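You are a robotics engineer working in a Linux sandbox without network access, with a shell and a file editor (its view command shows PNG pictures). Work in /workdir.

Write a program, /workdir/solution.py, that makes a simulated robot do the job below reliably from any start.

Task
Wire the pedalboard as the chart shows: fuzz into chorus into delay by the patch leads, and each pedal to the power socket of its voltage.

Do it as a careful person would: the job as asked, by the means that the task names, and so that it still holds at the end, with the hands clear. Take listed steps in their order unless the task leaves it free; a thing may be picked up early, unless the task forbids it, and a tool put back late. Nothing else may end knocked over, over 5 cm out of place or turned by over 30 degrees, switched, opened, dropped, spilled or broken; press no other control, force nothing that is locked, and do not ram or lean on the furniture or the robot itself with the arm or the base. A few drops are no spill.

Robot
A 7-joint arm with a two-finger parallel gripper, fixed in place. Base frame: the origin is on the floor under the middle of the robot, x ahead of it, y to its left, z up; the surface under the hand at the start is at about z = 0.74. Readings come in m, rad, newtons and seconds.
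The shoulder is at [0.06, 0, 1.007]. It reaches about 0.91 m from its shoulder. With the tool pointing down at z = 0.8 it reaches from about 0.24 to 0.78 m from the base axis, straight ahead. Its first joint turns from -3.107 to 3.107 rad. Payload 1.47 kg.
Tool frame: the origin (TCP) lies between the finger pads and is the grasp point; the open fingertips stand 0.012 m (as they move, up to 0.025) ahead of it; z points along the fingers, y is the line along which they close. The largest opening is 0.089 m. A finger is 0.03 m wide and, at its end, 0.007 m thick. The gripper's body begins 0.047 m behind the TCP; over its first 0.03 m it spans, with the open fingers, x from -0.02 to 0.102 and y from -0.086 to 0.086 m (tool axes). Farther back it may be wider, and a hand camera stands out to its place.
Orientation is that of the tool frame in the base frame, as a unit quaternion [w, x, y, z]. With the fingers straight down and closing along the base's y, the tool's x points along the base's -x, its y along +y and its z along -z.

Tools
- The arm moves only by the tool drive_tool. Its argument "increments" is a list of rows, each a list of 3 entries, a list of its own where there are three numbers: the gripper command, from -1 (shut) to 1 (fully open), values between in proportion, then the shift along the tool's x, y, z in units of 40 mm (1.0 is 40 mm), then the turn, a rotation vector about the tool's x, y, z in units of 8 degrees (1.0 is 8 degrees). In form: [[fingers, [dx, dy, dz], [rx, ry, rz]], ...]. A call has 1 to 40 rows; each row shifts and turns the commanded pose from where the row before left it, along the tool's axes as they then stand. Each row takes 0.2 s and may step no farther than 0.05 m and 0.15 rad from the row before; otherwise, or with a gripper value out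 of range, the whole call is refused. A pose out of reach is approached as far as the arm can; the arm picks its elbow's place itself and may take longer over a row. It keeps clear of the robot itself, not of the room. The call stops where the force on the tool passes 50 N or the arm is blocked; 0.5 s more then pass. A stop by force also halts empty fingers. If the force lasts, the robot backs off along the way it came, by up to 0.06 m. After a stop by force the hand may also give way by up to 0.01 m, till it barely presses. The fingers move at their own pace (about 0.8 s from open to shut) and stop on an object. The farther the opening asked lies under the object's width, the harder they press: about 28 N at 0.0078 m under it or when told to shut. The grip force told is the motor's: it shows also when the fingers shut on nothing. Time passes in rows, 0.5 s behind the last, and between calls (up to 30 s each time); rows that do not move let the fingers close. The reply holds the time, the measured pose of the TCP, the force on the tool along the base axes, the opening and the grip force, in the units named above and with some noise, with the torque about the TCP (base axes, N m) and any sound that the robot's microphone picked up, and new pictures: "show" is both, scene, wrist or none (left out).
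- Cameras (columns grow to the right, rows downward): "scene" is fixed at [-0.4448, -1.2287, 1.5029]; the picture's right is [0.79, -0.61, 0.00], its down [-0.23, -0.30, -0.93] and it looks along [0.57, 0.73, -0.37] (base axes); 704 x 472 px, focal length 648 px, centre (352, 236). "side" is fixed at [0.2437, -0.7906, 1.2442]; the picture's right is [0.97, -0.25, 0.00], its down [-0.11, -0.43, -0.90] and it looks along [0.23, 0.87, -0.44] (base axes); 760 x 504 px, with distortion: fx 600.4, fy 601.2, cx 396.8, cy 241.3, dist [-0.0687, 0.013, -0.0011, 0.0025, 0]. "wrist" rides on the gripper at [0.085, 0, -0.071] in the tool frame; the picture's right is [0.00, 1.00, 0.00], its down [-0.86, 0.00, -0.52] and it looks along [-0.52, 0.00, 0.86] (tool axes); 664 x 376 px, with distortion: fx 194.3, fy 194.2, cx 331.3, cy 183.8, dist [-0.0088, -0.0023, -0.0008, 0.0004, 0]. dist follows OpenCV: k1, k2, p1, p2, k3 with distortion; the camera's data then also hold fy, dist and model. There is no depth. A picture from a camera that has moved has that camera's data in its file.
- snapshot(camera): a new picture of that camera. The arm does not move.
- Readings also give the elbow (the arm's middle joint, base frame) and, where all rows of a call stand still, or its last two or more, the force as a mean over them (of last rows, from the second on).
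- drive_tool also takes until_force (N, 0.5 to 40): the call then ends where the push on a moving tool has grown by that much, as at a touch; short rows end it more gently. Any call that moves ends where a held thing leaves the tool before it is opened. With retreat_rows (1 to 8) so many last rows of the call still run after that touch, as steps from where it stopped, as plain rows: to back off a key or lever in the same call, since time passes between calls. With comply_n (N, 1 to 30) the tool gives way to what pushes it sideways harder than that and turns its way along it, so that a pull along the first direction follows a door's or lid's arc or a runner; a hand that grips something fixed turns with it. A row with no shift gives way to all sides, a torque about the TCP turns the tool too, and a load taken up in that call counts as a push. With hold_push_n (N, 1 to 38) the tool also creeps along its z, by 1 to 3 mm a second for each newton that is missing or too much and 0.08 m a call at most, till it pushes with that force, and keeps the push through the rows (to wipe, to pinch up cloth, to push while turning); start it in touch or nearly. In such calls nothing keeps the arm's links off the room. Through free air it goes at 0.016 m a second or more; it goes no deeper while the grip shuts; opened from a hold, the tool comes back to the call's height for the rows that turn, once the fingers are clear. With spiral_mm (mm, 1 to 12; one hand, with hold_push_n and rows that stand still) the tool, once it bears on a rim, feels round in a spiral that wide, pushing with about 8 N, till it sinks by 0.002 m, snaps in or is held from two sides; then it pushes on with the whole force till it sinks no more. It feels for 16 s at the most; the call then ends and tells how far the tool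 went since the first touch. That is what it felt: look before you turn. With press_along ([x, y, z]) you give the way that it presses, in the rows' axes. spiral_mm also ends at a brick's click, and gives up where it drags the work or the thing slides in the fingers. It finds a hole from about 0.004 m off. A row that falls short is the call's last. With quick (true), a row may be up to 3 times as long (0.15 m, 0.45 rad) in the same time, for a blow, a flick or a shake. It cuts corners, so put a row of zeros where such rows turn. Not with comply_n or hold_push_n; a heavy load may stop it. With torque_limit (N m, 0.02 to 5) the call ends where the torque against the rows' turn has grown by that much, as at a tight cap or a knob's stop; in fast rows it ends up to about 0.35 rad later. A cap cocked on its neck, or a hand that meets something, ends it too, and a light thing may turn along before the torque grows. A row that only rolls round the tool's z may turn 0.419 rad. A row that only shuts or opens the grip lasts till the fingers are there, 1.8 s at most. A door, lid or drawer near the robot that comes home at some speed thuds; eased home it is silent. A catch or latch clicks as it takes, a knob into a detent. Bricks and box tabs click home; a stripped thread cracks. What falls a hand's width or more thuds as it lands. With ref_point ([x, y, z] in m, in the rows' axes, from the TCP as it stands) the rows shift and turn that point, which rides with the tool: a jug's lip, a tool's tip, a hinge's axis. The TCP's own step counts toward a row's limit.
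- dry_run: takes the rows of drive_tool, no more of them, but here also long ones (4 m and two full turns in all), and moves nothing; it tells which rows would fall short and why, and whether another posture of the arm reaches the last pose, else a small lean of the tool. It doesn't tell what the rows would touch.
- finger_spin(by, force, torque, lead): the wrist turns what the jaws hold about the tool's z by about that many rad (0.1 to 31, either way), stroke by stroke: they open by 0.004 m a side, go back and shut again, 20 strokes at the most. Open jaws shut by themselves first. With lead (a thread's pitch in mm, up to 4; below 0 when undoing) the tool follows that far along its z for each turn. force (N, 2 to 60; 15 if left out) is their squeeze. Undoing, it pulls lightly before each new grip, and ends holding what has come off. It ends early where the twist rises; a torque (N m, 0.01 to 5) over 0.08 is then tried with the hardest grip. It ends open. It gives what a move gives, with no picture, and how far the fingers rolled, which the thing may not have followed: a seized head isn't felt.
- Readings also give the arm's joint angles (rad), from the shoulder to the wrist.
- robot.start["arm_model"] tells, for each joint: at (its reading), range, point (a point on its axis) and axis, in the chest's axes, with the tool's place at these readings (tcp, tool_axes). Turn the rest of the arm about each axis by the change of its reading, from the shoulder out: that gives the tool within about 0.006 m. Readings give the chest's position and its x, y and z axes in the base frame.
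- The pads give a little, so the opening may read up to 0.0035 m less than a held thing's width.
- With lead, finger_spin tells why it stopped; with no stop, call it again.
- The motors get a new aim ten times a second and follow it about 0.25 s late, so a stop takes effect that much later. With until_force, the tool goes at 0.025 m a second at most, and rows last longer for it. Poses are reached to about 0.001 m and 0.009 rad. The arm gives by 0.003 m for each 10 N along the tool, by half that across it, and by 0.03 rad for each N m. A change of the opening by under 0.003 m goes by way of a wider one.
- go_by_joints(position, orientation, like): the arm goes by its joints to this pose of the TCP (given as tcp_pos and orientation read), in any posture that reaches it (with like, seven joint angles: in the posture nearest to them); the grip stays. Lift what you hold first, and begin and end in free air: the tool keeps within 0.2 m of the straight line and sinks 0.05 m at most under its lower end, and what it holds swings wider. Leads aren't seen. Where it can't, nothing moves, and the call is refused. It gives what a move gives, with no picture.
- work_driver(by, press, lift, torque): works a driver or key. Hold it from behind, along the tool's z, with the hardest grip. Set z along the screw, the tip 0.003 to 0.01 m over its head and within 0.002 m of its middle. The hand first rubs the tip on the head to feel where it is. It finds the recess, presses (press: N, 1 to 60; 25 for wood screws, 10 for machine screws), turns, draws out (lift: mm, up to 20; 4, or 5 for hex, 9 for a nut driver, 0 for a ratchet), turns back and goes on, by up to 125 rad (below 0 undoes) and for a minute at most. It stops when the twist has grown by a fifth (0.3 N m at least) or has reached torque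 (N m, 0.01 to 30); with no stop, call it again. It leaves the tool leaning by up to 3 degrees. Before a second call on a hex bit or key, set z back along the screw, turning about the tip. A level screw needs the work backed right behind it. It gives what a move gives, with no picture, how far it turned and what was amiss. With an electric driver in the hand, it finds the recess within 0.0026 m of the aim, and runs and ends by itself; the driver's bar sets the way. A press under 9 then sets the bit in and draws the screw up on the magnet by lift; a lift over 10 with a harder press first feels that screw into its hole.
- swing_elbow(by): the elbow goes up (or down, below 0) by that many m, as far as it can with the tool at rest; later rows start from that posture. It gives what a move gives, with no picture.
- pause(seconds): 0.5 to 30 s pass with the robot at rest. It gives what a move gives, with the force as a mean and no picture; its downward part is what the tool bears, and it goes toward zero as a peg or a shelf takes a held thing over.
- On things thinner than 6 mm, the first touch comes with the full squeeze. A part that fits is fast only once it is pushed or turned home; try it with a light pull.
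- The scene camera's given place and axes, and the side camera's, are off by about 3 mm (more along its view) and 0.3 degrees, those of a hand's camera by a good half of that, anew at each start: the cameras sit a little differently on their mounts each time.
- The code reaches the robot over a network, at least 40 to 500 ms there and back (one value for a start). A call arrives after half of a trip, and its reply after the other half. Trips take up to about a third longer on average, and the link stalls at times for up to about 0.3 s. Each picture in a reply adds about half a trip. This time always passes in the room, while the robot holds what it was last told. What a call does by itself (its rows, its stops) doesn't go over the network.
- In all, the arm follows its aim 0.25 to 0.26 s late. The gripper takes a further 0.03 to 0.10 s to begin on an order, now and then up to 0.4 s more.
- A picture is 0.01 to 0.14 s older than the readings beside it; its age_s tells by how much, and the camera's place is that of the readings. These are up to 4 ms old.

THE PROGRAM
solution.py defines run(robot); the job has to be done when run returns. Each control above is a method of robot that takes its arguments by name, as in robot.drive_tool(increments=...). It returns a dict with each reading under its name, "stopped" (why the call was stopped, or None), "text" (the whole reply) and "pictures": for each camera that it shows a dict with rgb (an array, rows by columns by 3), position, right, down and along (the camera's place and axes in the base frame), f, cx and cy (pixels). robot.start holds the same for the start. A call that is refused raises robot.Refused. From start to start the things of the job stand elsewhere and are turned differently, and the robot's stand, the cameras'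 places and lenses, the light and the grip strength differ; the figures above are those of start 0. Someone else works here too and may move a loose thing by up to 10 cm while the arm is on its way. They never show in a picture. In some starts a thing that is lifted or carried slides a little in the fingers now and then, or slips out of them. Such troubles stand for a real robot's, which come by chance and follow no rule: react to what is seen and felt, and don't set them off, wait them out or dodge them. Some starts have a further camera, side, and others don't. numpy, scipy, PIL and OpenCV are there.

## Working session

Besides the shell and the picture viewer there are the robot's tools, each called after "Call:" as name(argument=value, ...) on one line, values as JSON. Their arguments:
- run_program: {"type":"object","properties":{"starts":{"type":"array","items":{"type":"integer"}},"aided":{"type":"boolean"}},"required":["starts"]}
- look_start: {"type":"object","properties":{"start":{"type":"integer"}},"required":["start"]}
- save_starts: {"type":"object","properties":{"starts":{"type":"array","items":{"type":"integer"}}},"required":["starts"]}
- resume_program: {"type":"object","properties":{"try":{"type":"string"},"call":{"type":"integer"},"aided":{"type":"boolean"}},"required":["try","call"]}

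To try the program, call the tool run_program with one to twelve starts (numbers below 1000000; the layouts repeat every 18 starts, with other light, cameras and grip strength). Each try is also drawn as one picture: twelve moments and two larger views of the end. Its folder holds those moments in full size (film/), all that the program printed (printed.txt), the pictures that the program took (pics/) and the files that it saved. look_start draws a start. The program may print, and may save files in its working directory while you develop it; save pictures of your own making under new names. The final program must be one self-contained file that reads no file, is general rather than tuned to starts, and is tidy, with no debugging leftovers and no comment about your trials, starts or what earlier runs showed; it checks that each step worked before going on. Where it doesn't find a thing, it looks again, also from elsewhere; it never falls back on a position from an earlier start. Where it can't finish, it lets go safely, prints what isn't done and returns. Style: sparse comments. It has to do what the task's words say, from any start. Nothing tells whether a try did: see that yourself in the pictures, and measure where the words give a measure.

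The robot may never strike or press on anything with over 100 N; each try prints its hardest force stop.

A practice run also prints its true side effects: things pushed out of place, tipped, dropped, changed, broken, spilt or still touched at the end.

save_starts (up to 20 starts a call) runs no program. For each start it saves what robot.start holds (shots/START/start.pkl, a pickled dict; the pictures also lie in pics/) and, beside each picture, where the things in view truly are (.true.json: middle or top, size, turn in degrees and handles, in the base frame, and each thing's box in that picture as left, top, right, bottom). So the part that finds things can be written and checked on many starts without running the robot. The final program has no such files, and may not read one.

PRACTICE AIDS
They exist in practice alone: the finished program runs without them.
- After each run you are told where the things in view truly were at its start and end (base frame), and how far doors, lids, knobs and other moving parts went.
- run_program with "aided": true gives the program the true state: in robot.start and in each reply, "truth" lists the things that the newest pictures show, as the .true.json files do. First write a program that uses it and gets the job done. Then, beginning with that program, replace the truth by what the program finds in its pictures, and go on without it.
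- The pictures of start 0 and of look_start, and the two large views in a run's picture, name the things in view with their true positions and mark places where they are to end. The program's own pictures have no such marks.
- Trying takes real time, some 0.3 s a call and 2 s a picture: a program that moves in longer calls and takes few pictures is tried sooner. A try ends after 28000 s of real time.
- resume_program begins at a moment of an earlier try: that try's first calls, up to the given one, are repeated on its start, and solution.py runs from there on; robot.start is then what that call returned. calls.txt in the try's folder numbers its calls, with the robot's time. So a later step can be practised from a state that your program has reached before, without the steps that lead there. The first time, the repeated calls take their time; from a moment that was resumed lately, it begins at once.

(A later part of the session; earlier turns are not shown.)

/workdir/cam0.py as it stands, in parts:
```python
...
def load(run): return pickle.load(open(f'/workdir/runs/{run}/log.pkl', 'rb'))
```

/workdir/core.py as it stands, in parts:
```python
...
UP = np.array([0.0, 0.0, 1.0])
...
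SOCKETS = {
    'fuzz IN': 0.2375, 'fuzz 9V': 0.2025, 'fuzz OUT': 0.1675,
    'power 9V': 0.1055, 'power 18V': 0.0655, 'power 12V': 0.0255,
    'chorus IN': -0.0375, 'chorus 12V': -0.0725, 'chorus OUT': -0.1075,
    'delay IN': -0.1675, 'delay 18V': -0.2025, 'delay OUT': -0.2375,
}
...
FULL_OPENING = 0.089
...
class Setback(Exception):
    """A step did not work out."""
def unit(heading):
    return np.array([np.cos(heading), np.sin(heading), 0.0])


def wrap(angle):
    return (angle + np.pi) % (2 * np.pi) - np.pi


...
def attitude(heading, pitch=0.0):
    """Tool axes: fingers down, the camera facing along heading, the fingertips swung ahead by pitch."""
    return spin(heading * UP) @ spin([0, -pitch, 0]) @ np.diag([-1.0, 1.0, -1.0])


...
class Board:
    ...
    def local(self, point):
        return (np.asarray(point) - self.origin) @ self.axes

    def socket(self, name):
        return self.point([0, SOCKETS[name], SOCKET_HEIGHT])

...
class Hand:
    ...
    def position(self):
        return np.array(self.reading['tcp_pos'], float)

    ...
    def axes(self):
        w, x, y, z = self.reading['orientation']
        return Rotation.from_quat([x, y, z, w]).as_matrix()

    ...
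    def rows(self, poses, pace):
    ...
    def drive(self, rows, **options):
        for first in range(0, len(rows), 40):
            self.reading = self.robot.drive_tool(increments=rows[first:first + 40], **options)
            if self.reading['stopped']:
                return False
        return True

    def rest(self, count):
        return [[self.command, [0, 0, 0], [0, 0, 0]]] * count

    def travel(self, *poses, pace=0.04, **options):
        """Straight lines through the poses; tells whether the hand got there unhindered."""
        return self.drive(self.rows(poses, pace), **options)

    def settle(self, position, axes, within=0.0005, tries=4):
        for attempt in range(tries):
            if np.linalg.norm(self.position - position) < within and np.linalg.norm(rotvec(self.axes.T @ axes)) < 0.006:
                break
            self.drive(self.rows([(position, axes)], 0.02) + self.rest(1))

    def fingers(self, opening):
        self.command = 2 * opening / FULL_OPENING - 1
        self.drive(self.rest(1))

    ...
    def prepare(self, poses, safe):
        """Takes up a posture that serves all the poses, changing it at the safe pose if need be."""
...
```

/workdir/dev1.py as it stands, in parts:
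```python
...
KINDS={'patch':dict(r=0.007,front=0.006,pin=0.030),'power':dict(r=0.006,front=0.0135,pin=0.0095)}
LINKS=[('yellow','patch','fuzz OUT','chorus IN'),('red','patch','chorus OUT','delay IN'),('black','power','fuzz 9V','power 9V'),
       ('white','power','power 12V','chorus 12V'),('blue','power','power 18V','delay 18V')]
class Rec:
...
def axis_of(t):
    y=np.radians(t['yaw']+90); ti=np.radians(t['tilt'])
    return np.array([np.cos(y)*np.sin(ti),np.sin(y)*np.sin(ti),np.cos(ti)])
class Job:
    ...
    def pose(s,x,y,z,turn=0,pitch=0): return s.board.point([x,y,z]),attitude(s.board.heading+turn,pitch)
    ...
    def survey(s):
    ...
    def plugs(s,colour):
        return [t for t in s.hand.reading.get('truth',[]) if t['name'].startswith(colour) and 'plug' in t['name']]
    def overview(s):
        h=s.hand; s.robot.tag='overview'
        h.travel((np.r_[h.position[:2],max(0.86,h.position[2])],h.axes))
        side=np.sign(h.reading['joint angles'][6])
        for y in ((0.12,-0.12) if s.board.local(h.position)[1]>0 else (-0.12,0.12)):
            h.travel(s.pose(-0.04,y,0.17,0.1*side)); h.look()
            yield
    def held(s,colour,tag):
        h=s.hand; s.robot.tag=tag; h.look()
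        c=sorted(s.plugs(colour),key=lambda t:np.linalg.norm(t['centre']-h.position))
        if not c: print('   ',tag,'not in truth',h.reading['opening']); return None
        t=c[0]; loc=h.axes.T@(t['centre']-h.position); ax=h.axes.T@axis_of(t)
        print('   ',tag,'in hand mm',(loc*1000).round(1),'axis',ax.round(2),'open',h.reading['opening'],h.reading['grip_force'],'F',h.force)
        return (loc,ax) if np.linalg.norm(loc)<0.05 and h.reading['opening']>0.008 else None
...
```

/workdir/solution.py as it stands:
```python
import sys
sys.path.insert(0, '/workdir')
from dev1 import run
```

```bash
cd /workdir; cut -c1-200 runs/007_start0/printed.txt | sed -n 76,100p; python3 - <<'E'
import pickle, numpy as np
D=pickle.load(open('runs/007_start0/log.pkl','rb'))
last=None
for i,(t,r) in enumerate(D['log']):
    b=[x for x in r.get('truth',[]) if x['name']=='pedalboard']
    if b and (b[0]['centre'],b[0]['yaw'])!=last: last=(b[0]['centre'],b[0]['yaw']); print(i,t,r['time'],last,r['tcp_pos'],r['wrist_force'])
    if 'heard' in r: print(i,t,'heard',r['heard'])
    if 'the tool went since the first touch' in r: print(i,'went',r['the tool went since the first touch'],r['wrist_force'],r.get('mean force'))
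print([r['text'] for t,r in D['log'] if t=='push'][0])
E
```

```text
power 9V black [([-0.055, 0.183, 0.005], 23, 90)]
    down False [-0.1 -0.5 38.5] J [-0.667, 0.572, 1.047, 2.129, -0.688, 0.826, -2.737]
    shut in hand mm [-51.1   2.2  27.2] axis [-0.91 -0.41  0.  ] open 0.0 22.3 F [0.03 0.18 0.02]
    lift in hand mm [-49.9   1.4  82.1] axis [-0.91 -0.41  0.  ] open 0.0 22.4 F [ 0.3  -0.12 -0.19]
   SETBACK lost
power 12V white [([-0.053, -0.027, 0.005], 10, 90), ([-0.039, -0.078, 0.005], 12, 90)]
    down True [0.1 0.1 0. ] J [-1.175, 0.688, 1.082, 2.204, -0.906, 0.796, -2.801]
    shut in hand mm [-3.8 -0.6 20.8] axis [-1.   -0.    0.02] open 0.0118 27.9 F [ 0.27 -9.56  1.56]
    lift in hand mm [-4.1 -0.4 20.7] axis [-1.    0.   -0.03] open 0.0118 27.6 F [  4.26  -6.97 -15.65]
    front in hand mm [-3.1 -0.3 20.4] axis [-1.    0.   -0.04] open 0.0118 28.1 F [-17.11  -4.19  -8.03]
    aim err [-5.1  0.6 -1. ]
    aim in hand mm [-3.1 -0.3 21. ] axis [-1.    0.01 -0.08] open 0.0118 27.5 F [-16.99  -6.78  -8.14]
    push [-4.5 -4.8 -9.5] [-8.37 -2.77 -2.98] 11.8s [] ['mean force', "joints allow a turn about the tool's z of", 'the tool went since the first touch']
    pushed in hand mm [-2.6 -0.4 21.2] axis [-1.   -0.   -0.04] open 0.0118 28.3 F [-7.15  0.57  1.22]
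    back [-5.7 -1.  -0.1]
    seated [-14.5  -2.4 -32.6] 90
chorus 12V white [([-0.028, 0.022, 0.005], 5, 90), ([-0.038, -0.076, 0.005], -7, 90)]
    down False [ 1.9 -0.7 22.8] J [-1.206, 0.644, 1.052, 2.124, -0.787, 0.827, -2.676]
    shut in hand mm [-3.2  0.5 41.4] axis [-1.    0.01  0.01] open 0.0 23.0 F [ 0.22  0.14 -0.2 ]
    lift in hand mm [-4.3  0.4 96.4] axis [-1.    0.01  0.01] open 0.0 22.7 F [-0.32 -0.4   0.28]
   SETBACK lost
chorus 12V white [([-0.028, 0.022, 0.005], 5, 90), ([-0.038, -0.076, 0.005], -7, 90)]
    down False [ 0.6 -0.1 20.6] J [-1.187, 0.628, 1.025, 2.128, -0.757, 0.812, -2.7]
    shut in hand mm [-4.4  0.6 40.4] axis [-1.  0.  0.] open 0.0 21.9 F [0.04 0.14 0.19]
    lift in hand mm [-5.2 -1.7 94.7] axis [-1.  0.  0.] open 0.0 22.2 F [ 0.15 -0.25  0.22]
0 start 0.0 ([0.648, -0.026, 0.781], -90.0) [0.4515, -0.1014, 1.0117] [-1.3, -0.1, 0.5]
47 went [0.0109, 0.0, 0.0004] [-1.7, 0.2, 0.0] [-8.1, -0.25, 1.04]
81 push heard snap
81 went [0.0116, -0.0004, 0.0008] [-1.2, 2.0, 0.1] [-7.46, 1.11, 0.05]
113 went [0.0099, -0.0001, 0.0007] [-1.1, 0.1, -0.4] [-7.72, 0.45, 1.0]
149 push heard snap
149 went [0.0118, -0.0001, 0.0011] [-1.1, 0.0, -0.5] [-6.58, 0.17, 1.29]
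184 push heard snap
184 went [0.0074, -0.0001, 0.0004] [-1.1, 0.2, 0.7] [-6.82, 0.09, 1.47]
267 shut 478.6 ([0.65, -0.026, 0.785], -90.0) [0.5202, -0.0543, 0.8128] [4.8, -6.6, -16.2]
268 lift 479.8 ([0.65, -0.025, 0.785], -90.0) [0.5201, -0.0542, 0.8127] [4.9, -7.2, -15.9]
269 lift 482.6 ([0.66, 0.019, 0.781], -97.0) [0.5291, 0.0053, 0.799] [-18.9, -4.3, -6.5]
271 front 485.3 ([0.677, 0.02, 0.781], -95.0) [0.5485, 0.0019, 0.799] [-11.8, -4.6, -11.3]
280 went [0.0, -0.0047, -0.0092] [-7.5, 0.3, 0.8] [-8.37, -2.77, -2.98]
349 push heard snap
349 went [0.0059, -0.0011, 0.0025] [-1.7, -1.9, 1.7] [-7.72, -1.37, 1.98]
387 went [0.0005, 0.005, -0.0022] [-8.4, 0.3, -2.4] [-7.06, 0.46, -0.06]
421 went [0.0108, -0.0053, 0.0008] [-2.1, -0.4, 0.6] [-6.56, 0.68, 0.51]
time: 96.8
tcp_pos: [0.5627, 0.1452, 0.7999]
orientation: [-0.026, 0.001, 1.0, -0.006]
wrist_force: [-1.7, 0.2, 0.0]
mean force: [-8.1, -0.25, 1.04]
moment: [-0.01, -0.09, 0.0]
opening: 0.0147
grip_force: 28.1
joint angles: [-0.604, 0.737, 1.012, 1.915, -0.745, 0.993, -2.368]
elbow: [0.2635, -0.0863, 1.2045]
joints allow a turn about the tool's z of: [5.934, -0.873]
the tool went since the first touch: [0.0109, 0.0, 0.0004]
chest position: [-0.0, -0.0001, 1.0068]
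chest axes: [[1.0, 0.0, 0.0], [0.0, 1.0, 0.0], [0.0, 0.0, 1.0]]
stopped in row 10: it sank and bears again, or is held from two sides; the commanded pose is now the measured one
```

View /workdir/runs/007_start0/film.png

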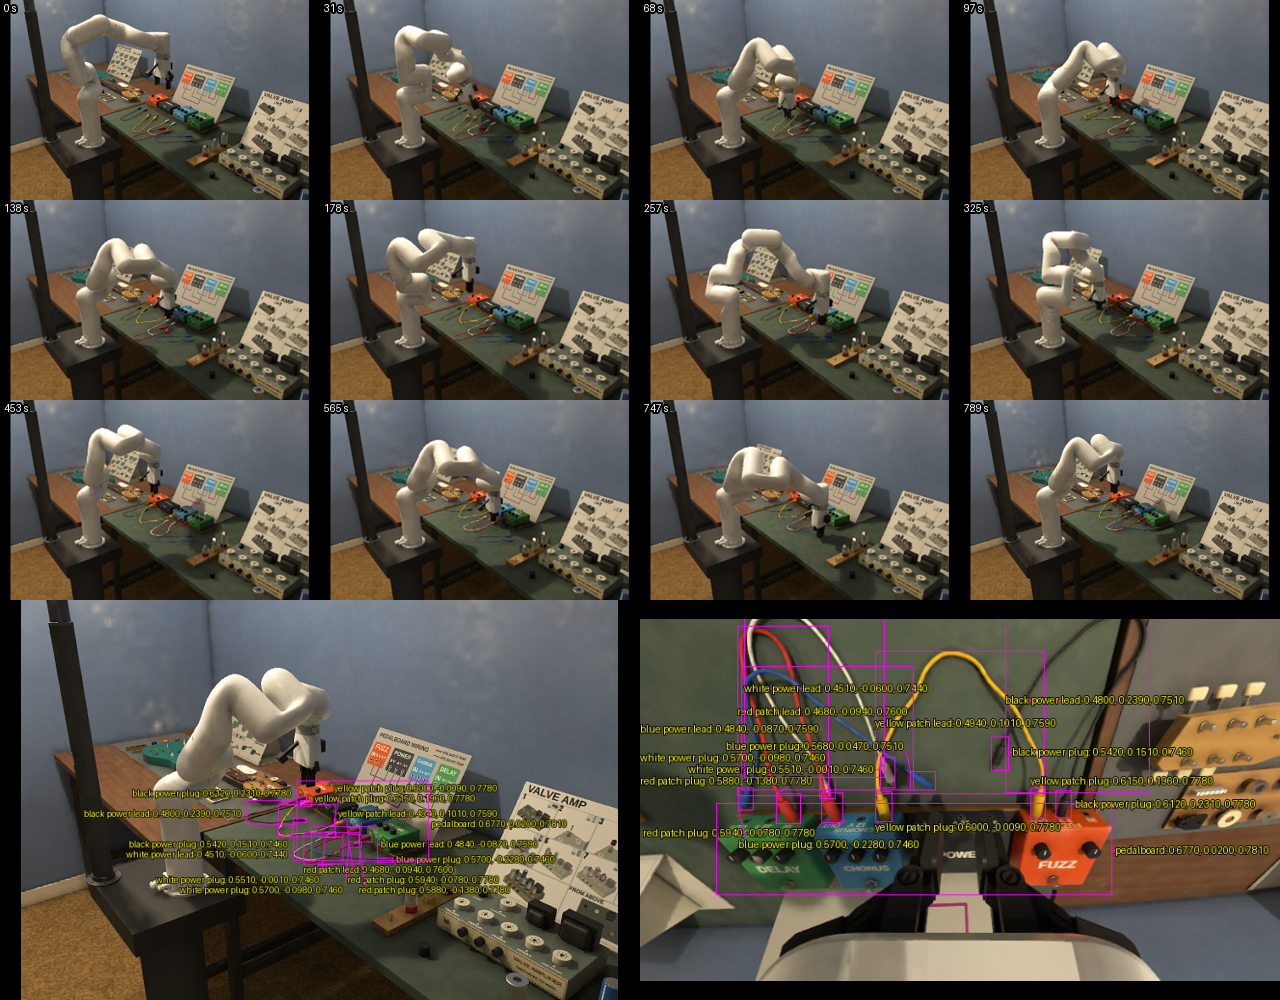

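```bash
cd /workdir; cat > dev2.py <<'E'
from dev1 import *
import dev1
rng=np.random.default_rng(1)
class Job2(Job):
    seated=[]
    def end(s,colour,kind,name,left):
        h=s.hand; K=KINDS[kind]; n=unit(s.board.heading)
        s.robot.tag='over'; side=np.sign(h.reading['joint angles'][6])
        y0=s.last.get(colour,{'yellow':0.09,'red':-0.11,'black':0.22,'white':0,'blue':-0.22}[colour])
        found={}
        ys=[y0-0.06,y0+0.06]; ys.sort(key=lambda y:abs(y-s.board.local(h.position)[1]))
        for y in ys:
            h.drive(h.rows([(np.r_[h.position[:2],max(0.86,h.position[2])],h.axes),s.pose(-0.07,y,0.13,0.1*side)],0.04)+h.rest(2),show='wrist')
            for t in s.plugs(colour): found[tuple(np.round(t['centre'],2))]=t
        free=[t for t in found.values() if not (t['centre'][2]>0.77 and s.board.local(t['centre'])[0]>-0.02)]
        print(name,colour,[(s.board.local(t['centre']).round(3).tolist(),round(np.degrees(wrap(np.radians(t['yaw']+90)-s.board.heading))),t['tilt']) for t in free])
        if not free: print('   none'); return
        s.last[colour]=np.mean([s.board.local(t['centre'])[1] for t in free])
        t=max(free,key=lambda t:s.board.local(t['centre'])[1]*(1 if left else -1))
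        for attempt in range(3):
            hd=np.radians(t['yaw']+90); c=np.array(t['centre']); g=c+unit(hd)*(K['front']-0.018-rng.uniform(0,0.003)); 
            pitch=rng.choice([0,0,0.1,-0.08]); g[2]=max(c[2]+0.02,0.7665+abs(pitch)*0.015)+rng.choice([0,0,0.002]); g-=unit(hd)*0.02*pitch
            loc=s.board.local(g)
            if any(abs(loc[1]-SOCKETS[k])<0.036 for k in s.seated) and loc[0]>-0.085: print('   shadowed, skip'); return
            if not h.prepare([(g,attitude(hd)),(s.board.socket(name)-0.018*n+0.02*UP,attitude(s.board.heading))],s.safe): print('   posture'); return
            s.robot.tag='hover'; h.command=2*(2*K['r']+0.014)/FULL_OPENING-1
            h.drive(h.rows([(g+0.06*UP,attitude(hd,pitch))],0.04)+h.rest(2),show='wrist')
            t2=min(s.plugs(colour) or [t],key=lambda q:np.linalg.norm(q['centre']-c))
            if np.linalg.norm(t2['centre']-c)<0.003: break
            print('   MOVED',t['centre'],t2['centre'],t['yaw'],t2['yaw']); t=t2
        s.robot.tag='down'
        ok=h.travel((g,attitude(hd,pitch)),pace=0.005,until_force=4)
        print('    down',ok,((h.position-g)*1000).round(1),'pitch',pitch)
        if h.position[2]-g[2]>0.004: raise Setback('blocked')
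        h.fingers(0); s.held(colour,'shut')
        if abs(h.reading['opening']-2*K['r'])>0.002 or np.linalg.norm(h.force)>3: raise Setback('grip')
        R=attitude(s.board.heading); S=s.board.socket(name)
        front=S-n*(0.018+K['pin']+0.012)+0.02*UP
        s.robot.tag='carry'
        if not h.travel((h.position+0.055*UP,h.axes),(front+0.022*UP-0.015*n,R),(front,R),pace=0.02): print('   stopped',h.reading['stopped'],h.reading.get('heard'))
        got=s.held(colour,'front')
        if not got: raise Setback('lost')
        loc,ax=got
        R=attitude(s.board.heading,np.arcsin(ax[2])*(abs(ax[2])>0.03))
        tip=loc+ax*(K['front']+K['pin']); tip[1]=0
        s.robot.tag='aim'; h.settle(S-n*0.007-R@tip,R,tries=1); h.settle(S-n*0.003-R@tip,R,0.0005,tries=2)
        print('    aim err',(s.board.axes.T@(h.position+h.axes@tip-S)*1000).round(1)); s.held(colour,'aim')
        s.robot.tag='push'; t0=h.reading['time']
        h.travel((S+n*(K['pin']+0.012)-R@tip,R),pace=0.0015,until_force=15)
        print('    push',(s.board.axes.T@(h.position+h.axes@tip-S)*1000).round(1),h.force,'%.1fs'%(h.reading['time']-t0),h.reading['stopped'],h.reading.get('heard'))
        s.held(colour,'pushed')
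        h.fingers(2*K['r']+0.010)
        p=h.position; s.robot.tag='after'
        h.drive(h.rows([(p-0.008*n,h.axes),(p+0.05*UP-0.012*n,R)],0.02)+h.rest(1),show='wrist')
        t=min(s.plugs(colour) or [t],key=lambda q:np.linalg.norm(q['centre']-S))
        print('    seated',((s.board.local(t['centre']+axis_of(t)*K['front'])-s.board.local(S))*1000).round(1),t['tilt'],h.reading['time'])
        s.seated.append(name)
def run(robot):
    robot=Rec(robot); j=Job2(robot); j.last={}; j.seated=[]
    try:
        j.survey()
        for colour,kind,a,b in LINKS:
            for name,left in ((a,True),(b,False)):
                for attempt in range(2):
                    try: j.end(colour,kind,name,left); break
                    except Setback as e:
                        print('   SETBACK',e); j.hand.fingers(0.03)
        for _ in j.overview(): pass
    finally:
        pickle.dump(dict(log=robot.log,board=(*j.board.origin,j.board.heading),mount=j.hand.mount),open('log.pkl','wb'))
E
sed -i 's/dev1/dev2/' solution.py
```

```text
(no output)
```

Call:
run_program(starts=[2,8,15], aided=true)

```text
start 2: the program ran to its end; ended at 191 s after 112 calls; force stops 0; side effects: none; picture: runs/008_start2/film.png
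truly, at the start (base frame, m): yellow patch lead middle [0.207, 0.32, 0.744]; yellow patch plug middle [0.306, 0.403, 0.747], turned -62.0 degrees; yellow patch plug middle [0.33, 0.357, 0.747], turned -62.0 degrees; red patch lead middle [0.404, 0.202, 0.743]; red patch plug middle [0.466, 0.315, 0.747], turned -41.0 degrees; red patch plug middle [0.505, 0.281, 0.747], turned -41.0 degrees; black power lead middle [0.187, 0.43, 0.742]; black power plug middle [0.233, 0.536, 0.746], turned -36.0 degrees; black power plug middle [0.274, 0.506, 0.746], turned -36.0 degrees; white power lead middle [0.288, 0.384, 0.742]; white power plug middle [0.387, 0.443, 0.746], turned -72.0 degrees; white power plug middle [0.403, 0.394, 0.746], turned -72.0 degrees; blue power lead middle [0.532, 0.08, 0.742]; blue power plug middle [0.565, 0.19, 0.746], turned -29.0 degrees; blue power plug middle [0.61, 0.165, 0.746], turned -29.0 degrees; fuse middle [0.619, -0.044, 0.759], turned 135.0 degrees
truly, at the end (base frame, m): yellow patch lead middle [0.328, 0.36, 0.756]; yellow patch plug middle [0.337, 0.512, 0.777], turned -44.0 degrees; yellow patch plug middle [0.481, 0.369, 0.774], turned -45.0 degrees; red patch lead middle [0.429, 0.217, 0.743]; red patch plug middle [0.511, 0.322, 0.747], turned -46.0 degrees; red patch plug middle [0.528, 0.286, 0.747], turned -40.0 degrees; black power lead middle [0.232, 0.456, 0.751]; black power plug middle [0.321, 0.546, 0.778], turned -45.0 degrees; black power plug middle [0.291, 0.515, 0.746], turned -17.0 degrees; white power lead middle [0.334, 0.361, 0.749]; white power plug middle [0.444, 0.419, 0.776], turned -45.0 degrees; white power plug middle [0.414, 0.392, 0.746], turned -44.0 degrees; blue power lead middle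 [0.532, 0.08, 0.742]; blue power plug middle [0.565, 0.19, 0.746], turned -29.0 degrees; blue power plug middle [0.61, 0.165, 0.746], turned -29.0 degrees; pedalboard middle [0.524, 0.46, 0.781], turned -45.0 degrees
[ 0.23 -0.22 -0.12]
    aim err [-3.1 -0.3 -0.8]
    aim in hand mm [-12.3   0.5  19. ] axis [-0.97 -0.    0.26] open 0.0144 26.8 F [-0.11 -0.09 -0.34]
    push [ 0.8 -0.1 -1. ] [-1.6 -0.5  0.3] 2.6s stopped in row 9: the force on the tool changed by as much as was asked; the commanded pose now lies on the row's line, as far along as the tool got None
    pushed in hand mm [-11.9  -0.2  18.8] axis [-0.96  0.01  0.28] open 0.0144 26.4 F [-1.58 -1.2  -1.03]
    seated [-32.8  17.1 -30. ] 90 109.8
delay IN red [([-0.039, -0.09, 0.008], -1, 90), ([-0.052, -0.128, 0.008], 5, 90)]
   shadowed, skip
fuzz 9V black [([-0.083, 0.258, 0.007], 9, 90), ([-0.075, 0.208, 0.007], 9, 90)]
    down True [-0.1  1.4 -0.3] pitch 0.0
    shut in hand mm [-5.2  0.6 20.4] axis [-1. -0.  0.] open 0.0118 27.1 F [-0.5  -0.04  0.16]
    front in hand mm [-5.6  0.2 19.9] axis [-1. -0.  0.] open 0.0118 26.4 F [ 0.19 -0.3   0.13]
    aim err [-2.5 -0.1  0. ]
    aim in hand mm [-4.8 -0.1 20.8] axis [-1.   -0.    0.02] open 0.0118 26.9 F [0.23 0.18 0.01]
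    push [10.1  0.4  1. ] [-0.1 -0.4 -0.7] 3.8s stopped in row 15: the force on the tool changed by as much as was asked; the commanded pose now lies on the row's line, as far along as the tool got snap
    pushed in hand mm [-5.  -0.5 20.1] axis [-1.   -0.    0.01] open 0.0118 27.4 F [-0.62 -0.98  0.51]
    seated [-0.  -0.2  0.8] 91 140.0
power 9V black [([-0.057, 0.202, 0.007], 28, 90)]
   shadowed, skip
power 12V white [([-0.04, 0.083, 0.007], -27, 90), ([-0.064, 0.037, 0.007], -27, 90)]
    down True [-0.7  0.1  0.5] pitch 0.0
    shut in hand mm [-6.1 -0.4 23. ] axis [-1.    0.   -0.01] open 0.0119 26.9 F [ 0.45 -0.01  0.33]
    front in hand mm [-6.  -0.4 22.6] axis [-1. -0.  0.] open 0.0119 27.1 F [0.   0.26 0.09]
    aim err [-2.4 -0.3 -0.5]
    aim in hand mm [-6.5 -0.3 23.1] axis [-1. -0.  0.] open 0.0119 27.0 F [-0.08  0.08  0.11]
    push [ 6.7  0.5 -1.2] [-0.8 -0.8  1.2] 3.2s stopped in row 12: the force on the tool changed by as much as was asked; the commanded pose now lies on the row's line, as far along as the tool got None
    pushed in hand mm [-6.   0.4 23.6] axis [-0.99 -0.    0.15] open 0.0119 27.4 F [ 0.24 -0.11 -1.16]
    seated [-3.7  0.1 -2.2] 95 170.2
chorus 12V white [([-0.057, 0.028, 0.007], 1, 90)]
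   shadowed, skip
power 18V blue [([-0.095, -0.222, 0.007], 16, 90), ([-0.081, -0.271, 0.007], 16, 90)]
   posture
delay 18V blue [([-0.095, -0.222, 0.007], 16, 90), ([-0.081, -0.271, 0.007], 16, 90)]
   posture

start 8: the program ran to its end; ended at 252 s after 142 calls; force stops 0; side effects: none; picture: runs/008_start8/film.png
truly, at the start (base frame, m): yellow patch lead middle [0.147, 0.423, 0.743]; yellow patch plug middle [0.23, 0.521, 0.747], turned -52.0 degrees; yellow patch plug middle [0.262, 0.479, 0.747], turned -52.0 degrees; red patch lead middle [0.389, 0.197, 0.745]; red patch plug middle [0.393, 0.325, 0.747], turned -12.0 degrees; red patch plug middle [0.443, 0.313, 0.747], turned -14.0 degrees; black power lead middle [0.063, 0.527, 0.742]; black power plug middle [0.157, 0.595, 0.746], turned -67.0 degrees; black power plug middle [0.177, 0.547, 0.746], turned -67.0 degrees; white power lead middle [0.239, 0.356, 0.742]; white power plug middle [0.304, 0.452, 0.746], turned -47.0 degrees; white power plug middle [0.339, 0.414, 0.746], turned -47.0 degrees; blue power lead middle [0.422, 0.18, 0.742]; blue power plug middle [0.488, 0.271, 0.746], turned -47.0 degrees; blue power plug middle [0.522, 0.24, 0.746], turned -48.0 degrees; short valve middle [0.595, 0.073, 0.78], turned -57.0 degrees
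truly, at the end (base frame, m): yellow patch lead middle [0.271, 0.381, 0.744]; yellow patch plug middle [0.279, 0.534, 0.747], turned -16.0 degrees; yellow patch plug middle [0.417, 0.403, 0.747], turned -65.0 degrees; red patch lead middle [0.383, 0.261, 0.75]; red patch plug middle [0.47, 0.361, 0.777], turned -47.0 degrees; red patch plug middle [0.475, 0.332, 0.747], turned -34.0 degrees; black power lead middle [0.184, 0.499, 0.751]; black power plug middle [0.265, 0.594, 0.778], turned -46.0 degrees; black power plug middle [0.221, 0.571, 0.746], turned 0.0 degrees; white power lead middle [0.287, 0.386, 0.75]; white power plug middle [0.387, 0.466, 0.778], turned -46.0 degrees; white power plug middle [0.363, 0.422, 0.746], turned -33.0 degrees; blue power lead middle [0.366, 0.348, 0.762]; blue power plug middle [0.36, 0.495, 0.778], turned -46.0 degrees; blue power plug middle [0.524, 0.304, 0.747], turned -85.0 degrees; pedalboard middle [0.466, 0.503, 0.781], turned -46.0 degrees
 0.2] 90 151.4
power 9V black [([-0.06, 0.217, 0.006], 46, 90)]
   shadowed, skip
power 12V white [([-0.082, 0.073, 0.006], -1, 90), ([-0.083, 0.022, 0.006], -1, 90)]
    down True [-0.6  1.3 -1. ] pitch 0.0
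    shut in hand mm [-5.3  0.  21.2] axis [-1.    0.   -0.01] open 0.0121 25.0 F [-0.2   0.07  0.01]
    front in hand mm [-5.6  0.1 21.3] axis [-1.    0.    0.03] open 0.0121 24.6 F [ 0.    0.28 -0.02]
    aim err [-3.7  0.6  0.5]
    aim in hand mm [-5.3 -0.5 21.2] axis [-1.    0.01 -0.  ] open 0.0121 24.8 F [ 0.18 -0.05 -0.13]
    push [11.1  0.4 -0.7] [-0.2 -1.3  0.7] 3.8s stopped in row 15: the force on the tool changed by as much as was asked; the commanded pose now lies on the row's line, as far along as the tool got snap
    pushed in hand mm [-4.7  0.1 21.1] axis [-1. -0. -0.] open 0.0121 24.4 F [ 0.05  0.62 -1.76]
    seated [0.8 0.4 0.2] 90 182.8
chorus 12V white [([-0.061, 0.01, 0.006], 13, 90)]
   shadowed, skip
power 18V blue [([-0.075, -0.185, 0.006], -1, 90), ([-0.072, -0.231, 0.006], -2, 90)]
    down True [-2.2 -1.3 -1.3] pitch 0.0
    shut in hand mm [-8.1  0.2 19.4] axis [-1.   -0.01 -0.  ] open 0.0121 25.2 F [-0.08 -0.13  0.74]
    front in hand mm [-7.8 -0.  19.2] axis [-1.   -0.01  0.  ] open 0.0121 24.6 F [ 0.33  0.11 -0.09]
    aim err [-3.1  0.   0.3]
    aim in hand mm [-7.6 -0.3 19.6] axis [-1.  0. -0.] open 0.0121 24.6 F [-0.2   0.02 -0.26]
    push [10.9  0.3  0.3] [-0.9  0.2  0.1] 3.9s stopped in row 16: the force on the tool changed by as much as was asked; the commanded pose now lies on the row's line, as far along as the tool got snap
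    pushed in hand mm [-7.7 -0.2 19.4] axis [-1. -0. -0.] open 0.0121 24.8 F [-1.03 -0.8   0.85]
    seated [1.3 0.1 0.2] 90 215.4
delay 18V blue [([-0.073, -0.217, 0.006], -59, 90)]
    down True [-0.3  1.  -0.9] pitch 0.1
    shut in hand mm [-4.9 -0.2 21.8] axis [-0.99 -0.    0.1 ] open 0.0121 25.1 F [-0.08  0.21  0.12]
    front in hand mm [-5.5  0.2 21.4] axis [-0.99 -0.01 -0.1 ] open 0.0121 24.6 F [ 0.05  0.18 -0.11]
    aim err [-2.9 -0.6  0.1]
    aim in hand mm [-5.7  0.3 21.3] axis [-0.95  0.01 -0.31] open 0.0121 24.1 F [ 0.31 -0.15 -0.28]
    push [ 1.9  0.3 -0.2] [-1.9 -2.3  0.9] 2.4s stopped in row 8: the force on the tool changed by as much as was asked; the commanded pose now lies on the row's line, as far along as the tool got None
    pushed in hand mm [-5.4 -0.6 22.1] axis [-0.95  0.01 -0.32] open 0.0121 24.8 F [-1.89 -2.71  0.84]
    seated [-15.4   8.2 -29.6] 85 243.8

start 15: the program ran to its end; ended at 244 s after 134 calls; force stops 0; side effects: none; picture: runs/008_start15/film.png
truly, at the start (base frame, m): yellow patch lead middle [0.245, 0.333, 0.743]; yellow patch plug middle [0.255, 0.461, 0.747], turned -16.0 degrees; yellow patch plug middle [0.305, 0.446, 0.747], turned -16.0 degrees; red patch lead middle [0.354, 0.191, 0.743]; red patch plug middle [0.399, 0.312, 0.747], turned -32.0 degrees; red patch plug middle [0.443, 0.284, 0.747], turned -32.0 degrees; black power lead middle [0.15, 0.484, 0.742]; black power plug middle [0.21, 0.583, 0.746], turned -44.0 degrees; black power plug middle [0.247, 0.547, 0.746], turned -44.0 degrees; white power lead middle [0.33, 0.307, 0.742]; white power plug middle [0.36, 0.419, 0.746], turned -28.0 degrees; white power plug middle [0.406, 0.395, 0.746], turned -28.0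 degrees; blue power lead middle [0.511, 0.092, 0.742]; blue power plug middle [0.497, 0.206, 0.746], turned -6.0 degrees; blue power plug middle [0.549, 0.2, 0.746], turned -6.0 degrees; pickup ring middle [-0.046, 0.713, 0.746], turned -42.0 degrees
truly, at the end (base frame, m): yellow patch lead middle [0.29, 0.378, 0.751]; yellow patch plug middle [0.293, 0.531, 0.747], turned -16.0 degrees; yellow patch plug middle [0.427, 0.417, 0.777], turned -48.0 degrees; red patch lead middle [0.421, 0.254, 0.751]; red patch plug middle [0.467, 0.362, 0.747], turned -47.0 degrees; red patch plug middle [0.532, 0.336, 0.778], turned -47.0 degrees; black power lead middle [0.177, 0.511, 0.749]; black power plug middle [0.271, 0.599, 0.777], turned -47.0 degrees; black power plug middle [0.257, 0.549, 0.746], turned -34.0 degrees; white power lead middle [0.331, 0.358, 0.751]; white power plug middle [0.394, 0.472, 0.778], turned -47.0 degrees; white power plug middle [0.418, 0.403, 0.746], turned -28.0 degrees; blue power lead middle [0.511, 0.092, 0.742]; blue power plug middle [0.497, 0.206, 0.746], turned -6.0 degrees; blue power plug middle [0.549, 0.2, 0.746], turned -6.0 degrees; pedalboard middle [0.473, 0.507, 0.781], turned -47.0 degrees
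push [31.2  0.1 -0.1] [-0.3  0.2 -0.1] 6.5s stopped in row 28: the force on the tool changed by as much as was asked; the commanded pose now lies on the row's line, as far along as the tool got snap
    pushed in hand mm [-16.    0.1  20.1] axis [-1.   -0.01 -0.  ] open 0.0143 28.0 F [-0.17 -0.22 -0.76]
    seated [ 0.9 -0.1 -0.4] 90 148.6
fuzz 9V black [([-0.071, 0.233, 0.006], 3, 90), ([-0.069, 0.181, 0.006], 3, 90)]
    down True [ 0.6 -0.3 -1.4] pitch 0.0
    shut in hand mm [-5.6 -0.4 19. ] axis [-1. -0.  0.] open 0.0118 27.9 F [ 0.74 -1.06  2.83]
   SETBACK grip
fuzz 9V black [([-0.07, 0.232, 0.006], 3, 90), ([-0.069, 0.181, 0.006], 3, 90)]
    down False [ 1.   1.  -1.6] pitch -0.08
    shut in hand mm [-5.4  0.1 19.8] axis [-1.    0.   -0.08] open 0.0122 28.0 F [ 0.16 -0.01  0.17]
    front in hand mm [-5.   0.3 19.5] axis [-1.   -0.    0.07] open 0.0122 27.9 F [ 0.02  0.13 -0.14]
    aim err [-3.5 -0.1  0.5]
    aim in hand mm [-4.4  0.1 19.4] axis [-0.98 -0.01  0.21] open 0.0122 27.9 F [ 0.24  0.36 -0.18]
    push [ 8.2  0.  -2. ] [ 2.   3.6 -2.3] 3.5s stopped in row 13: the force on the tool changed by as much as was asked; the commanded pose now lies on the row's line, as far along as the tool got None
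    pushed in hand mm [-4.1  0.3 19.8] axis [-0.98  0.    0.2 ] open 0.0122 28.1 F [ 1.29  4.43 -4.65]
    seated [-2.3  0.3 -3.5] 95 190.3
power 9V black [([-0.06, 0.176, 0.006], 13, 90)]
   shadowed, skip
power 12V white [([-0.074, 0.011, 0.006], 19, 90), ([-0.057, -0.038, 0.006], 19, 90)]
    down True [-0.6  0.1 -0.8] pitch 0.0
    shut in hand mm [-6.8 -0.1 19.6] axis [-1. -0. -0.] open 0.0119 28.4 F [-0.23  0.14  0.19]
    front in hand mm [-6.4 -0.4 19.5] axis [-1.    0.01  0.  ] open 0.0119 27.8 F [ 0.24 -0.13 -0.34]
    aim err [-2.9 -0.1 -0.3]
    aim in hand mm [-6.8  0.4 19.8] axis [-1.   -0.01 -0.  ] open 0.0119 27.7 F [ 0.11 -0.01 -0.34]
    push [10.4 -0.1  0. ] [-1.1 -1.4  0.6] 4.0s stopped in row 16: the force on the tool changed by as much as was asked; the commanded pose now lies on the row's line, as far along as the tool got snap
    pushed in hand mm [-6.2  0.6 20. ] axis [-1.   -0.   -0.02] open 0.0119 27.8 F [-0.69 -0.71  0.02]
    seated [ 0.7  0.5 -0.1] 89 223.1
chorus 12V white [([-0.043, -0.041, 0.006], 19, 90)]
   shadowed, skip
power 18V blue [([-0.12, -0.238, 0.006], 41, 90), ([-0.086, -0.278, 0.006], 41, 90)]
   posture
delay 18V blue [([-0.12, -0.238, 0.006], 41, 90), ([-0.086, -0.278, 0.006], 41, 90)]
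   posture
```

```bash
cd /workdir; ls -ld --time-style=full-iso runs/*/calls.txt | tail -4
```

```text
-rw-r--r-- 1 agent agent 9795 1970-01-01 00:00:00.000000000 +0000 runs/007_start0/calls.txt
-rw-r--r-- 1 agent agent 2919 1970-01-01 00:00:00.000000000 +0000 runs/008_start15/calls.txt
-rw-r--r-- 1 agent agent 2409 1970-01-01 00:00:00.000000000 +0000 runs/008_start2/calls.txt
-rw-r--r-- 1 agent agent 3103 1970-01-01 00:00:00.000000000 +0000 runs/008_start8/calls.txt
```

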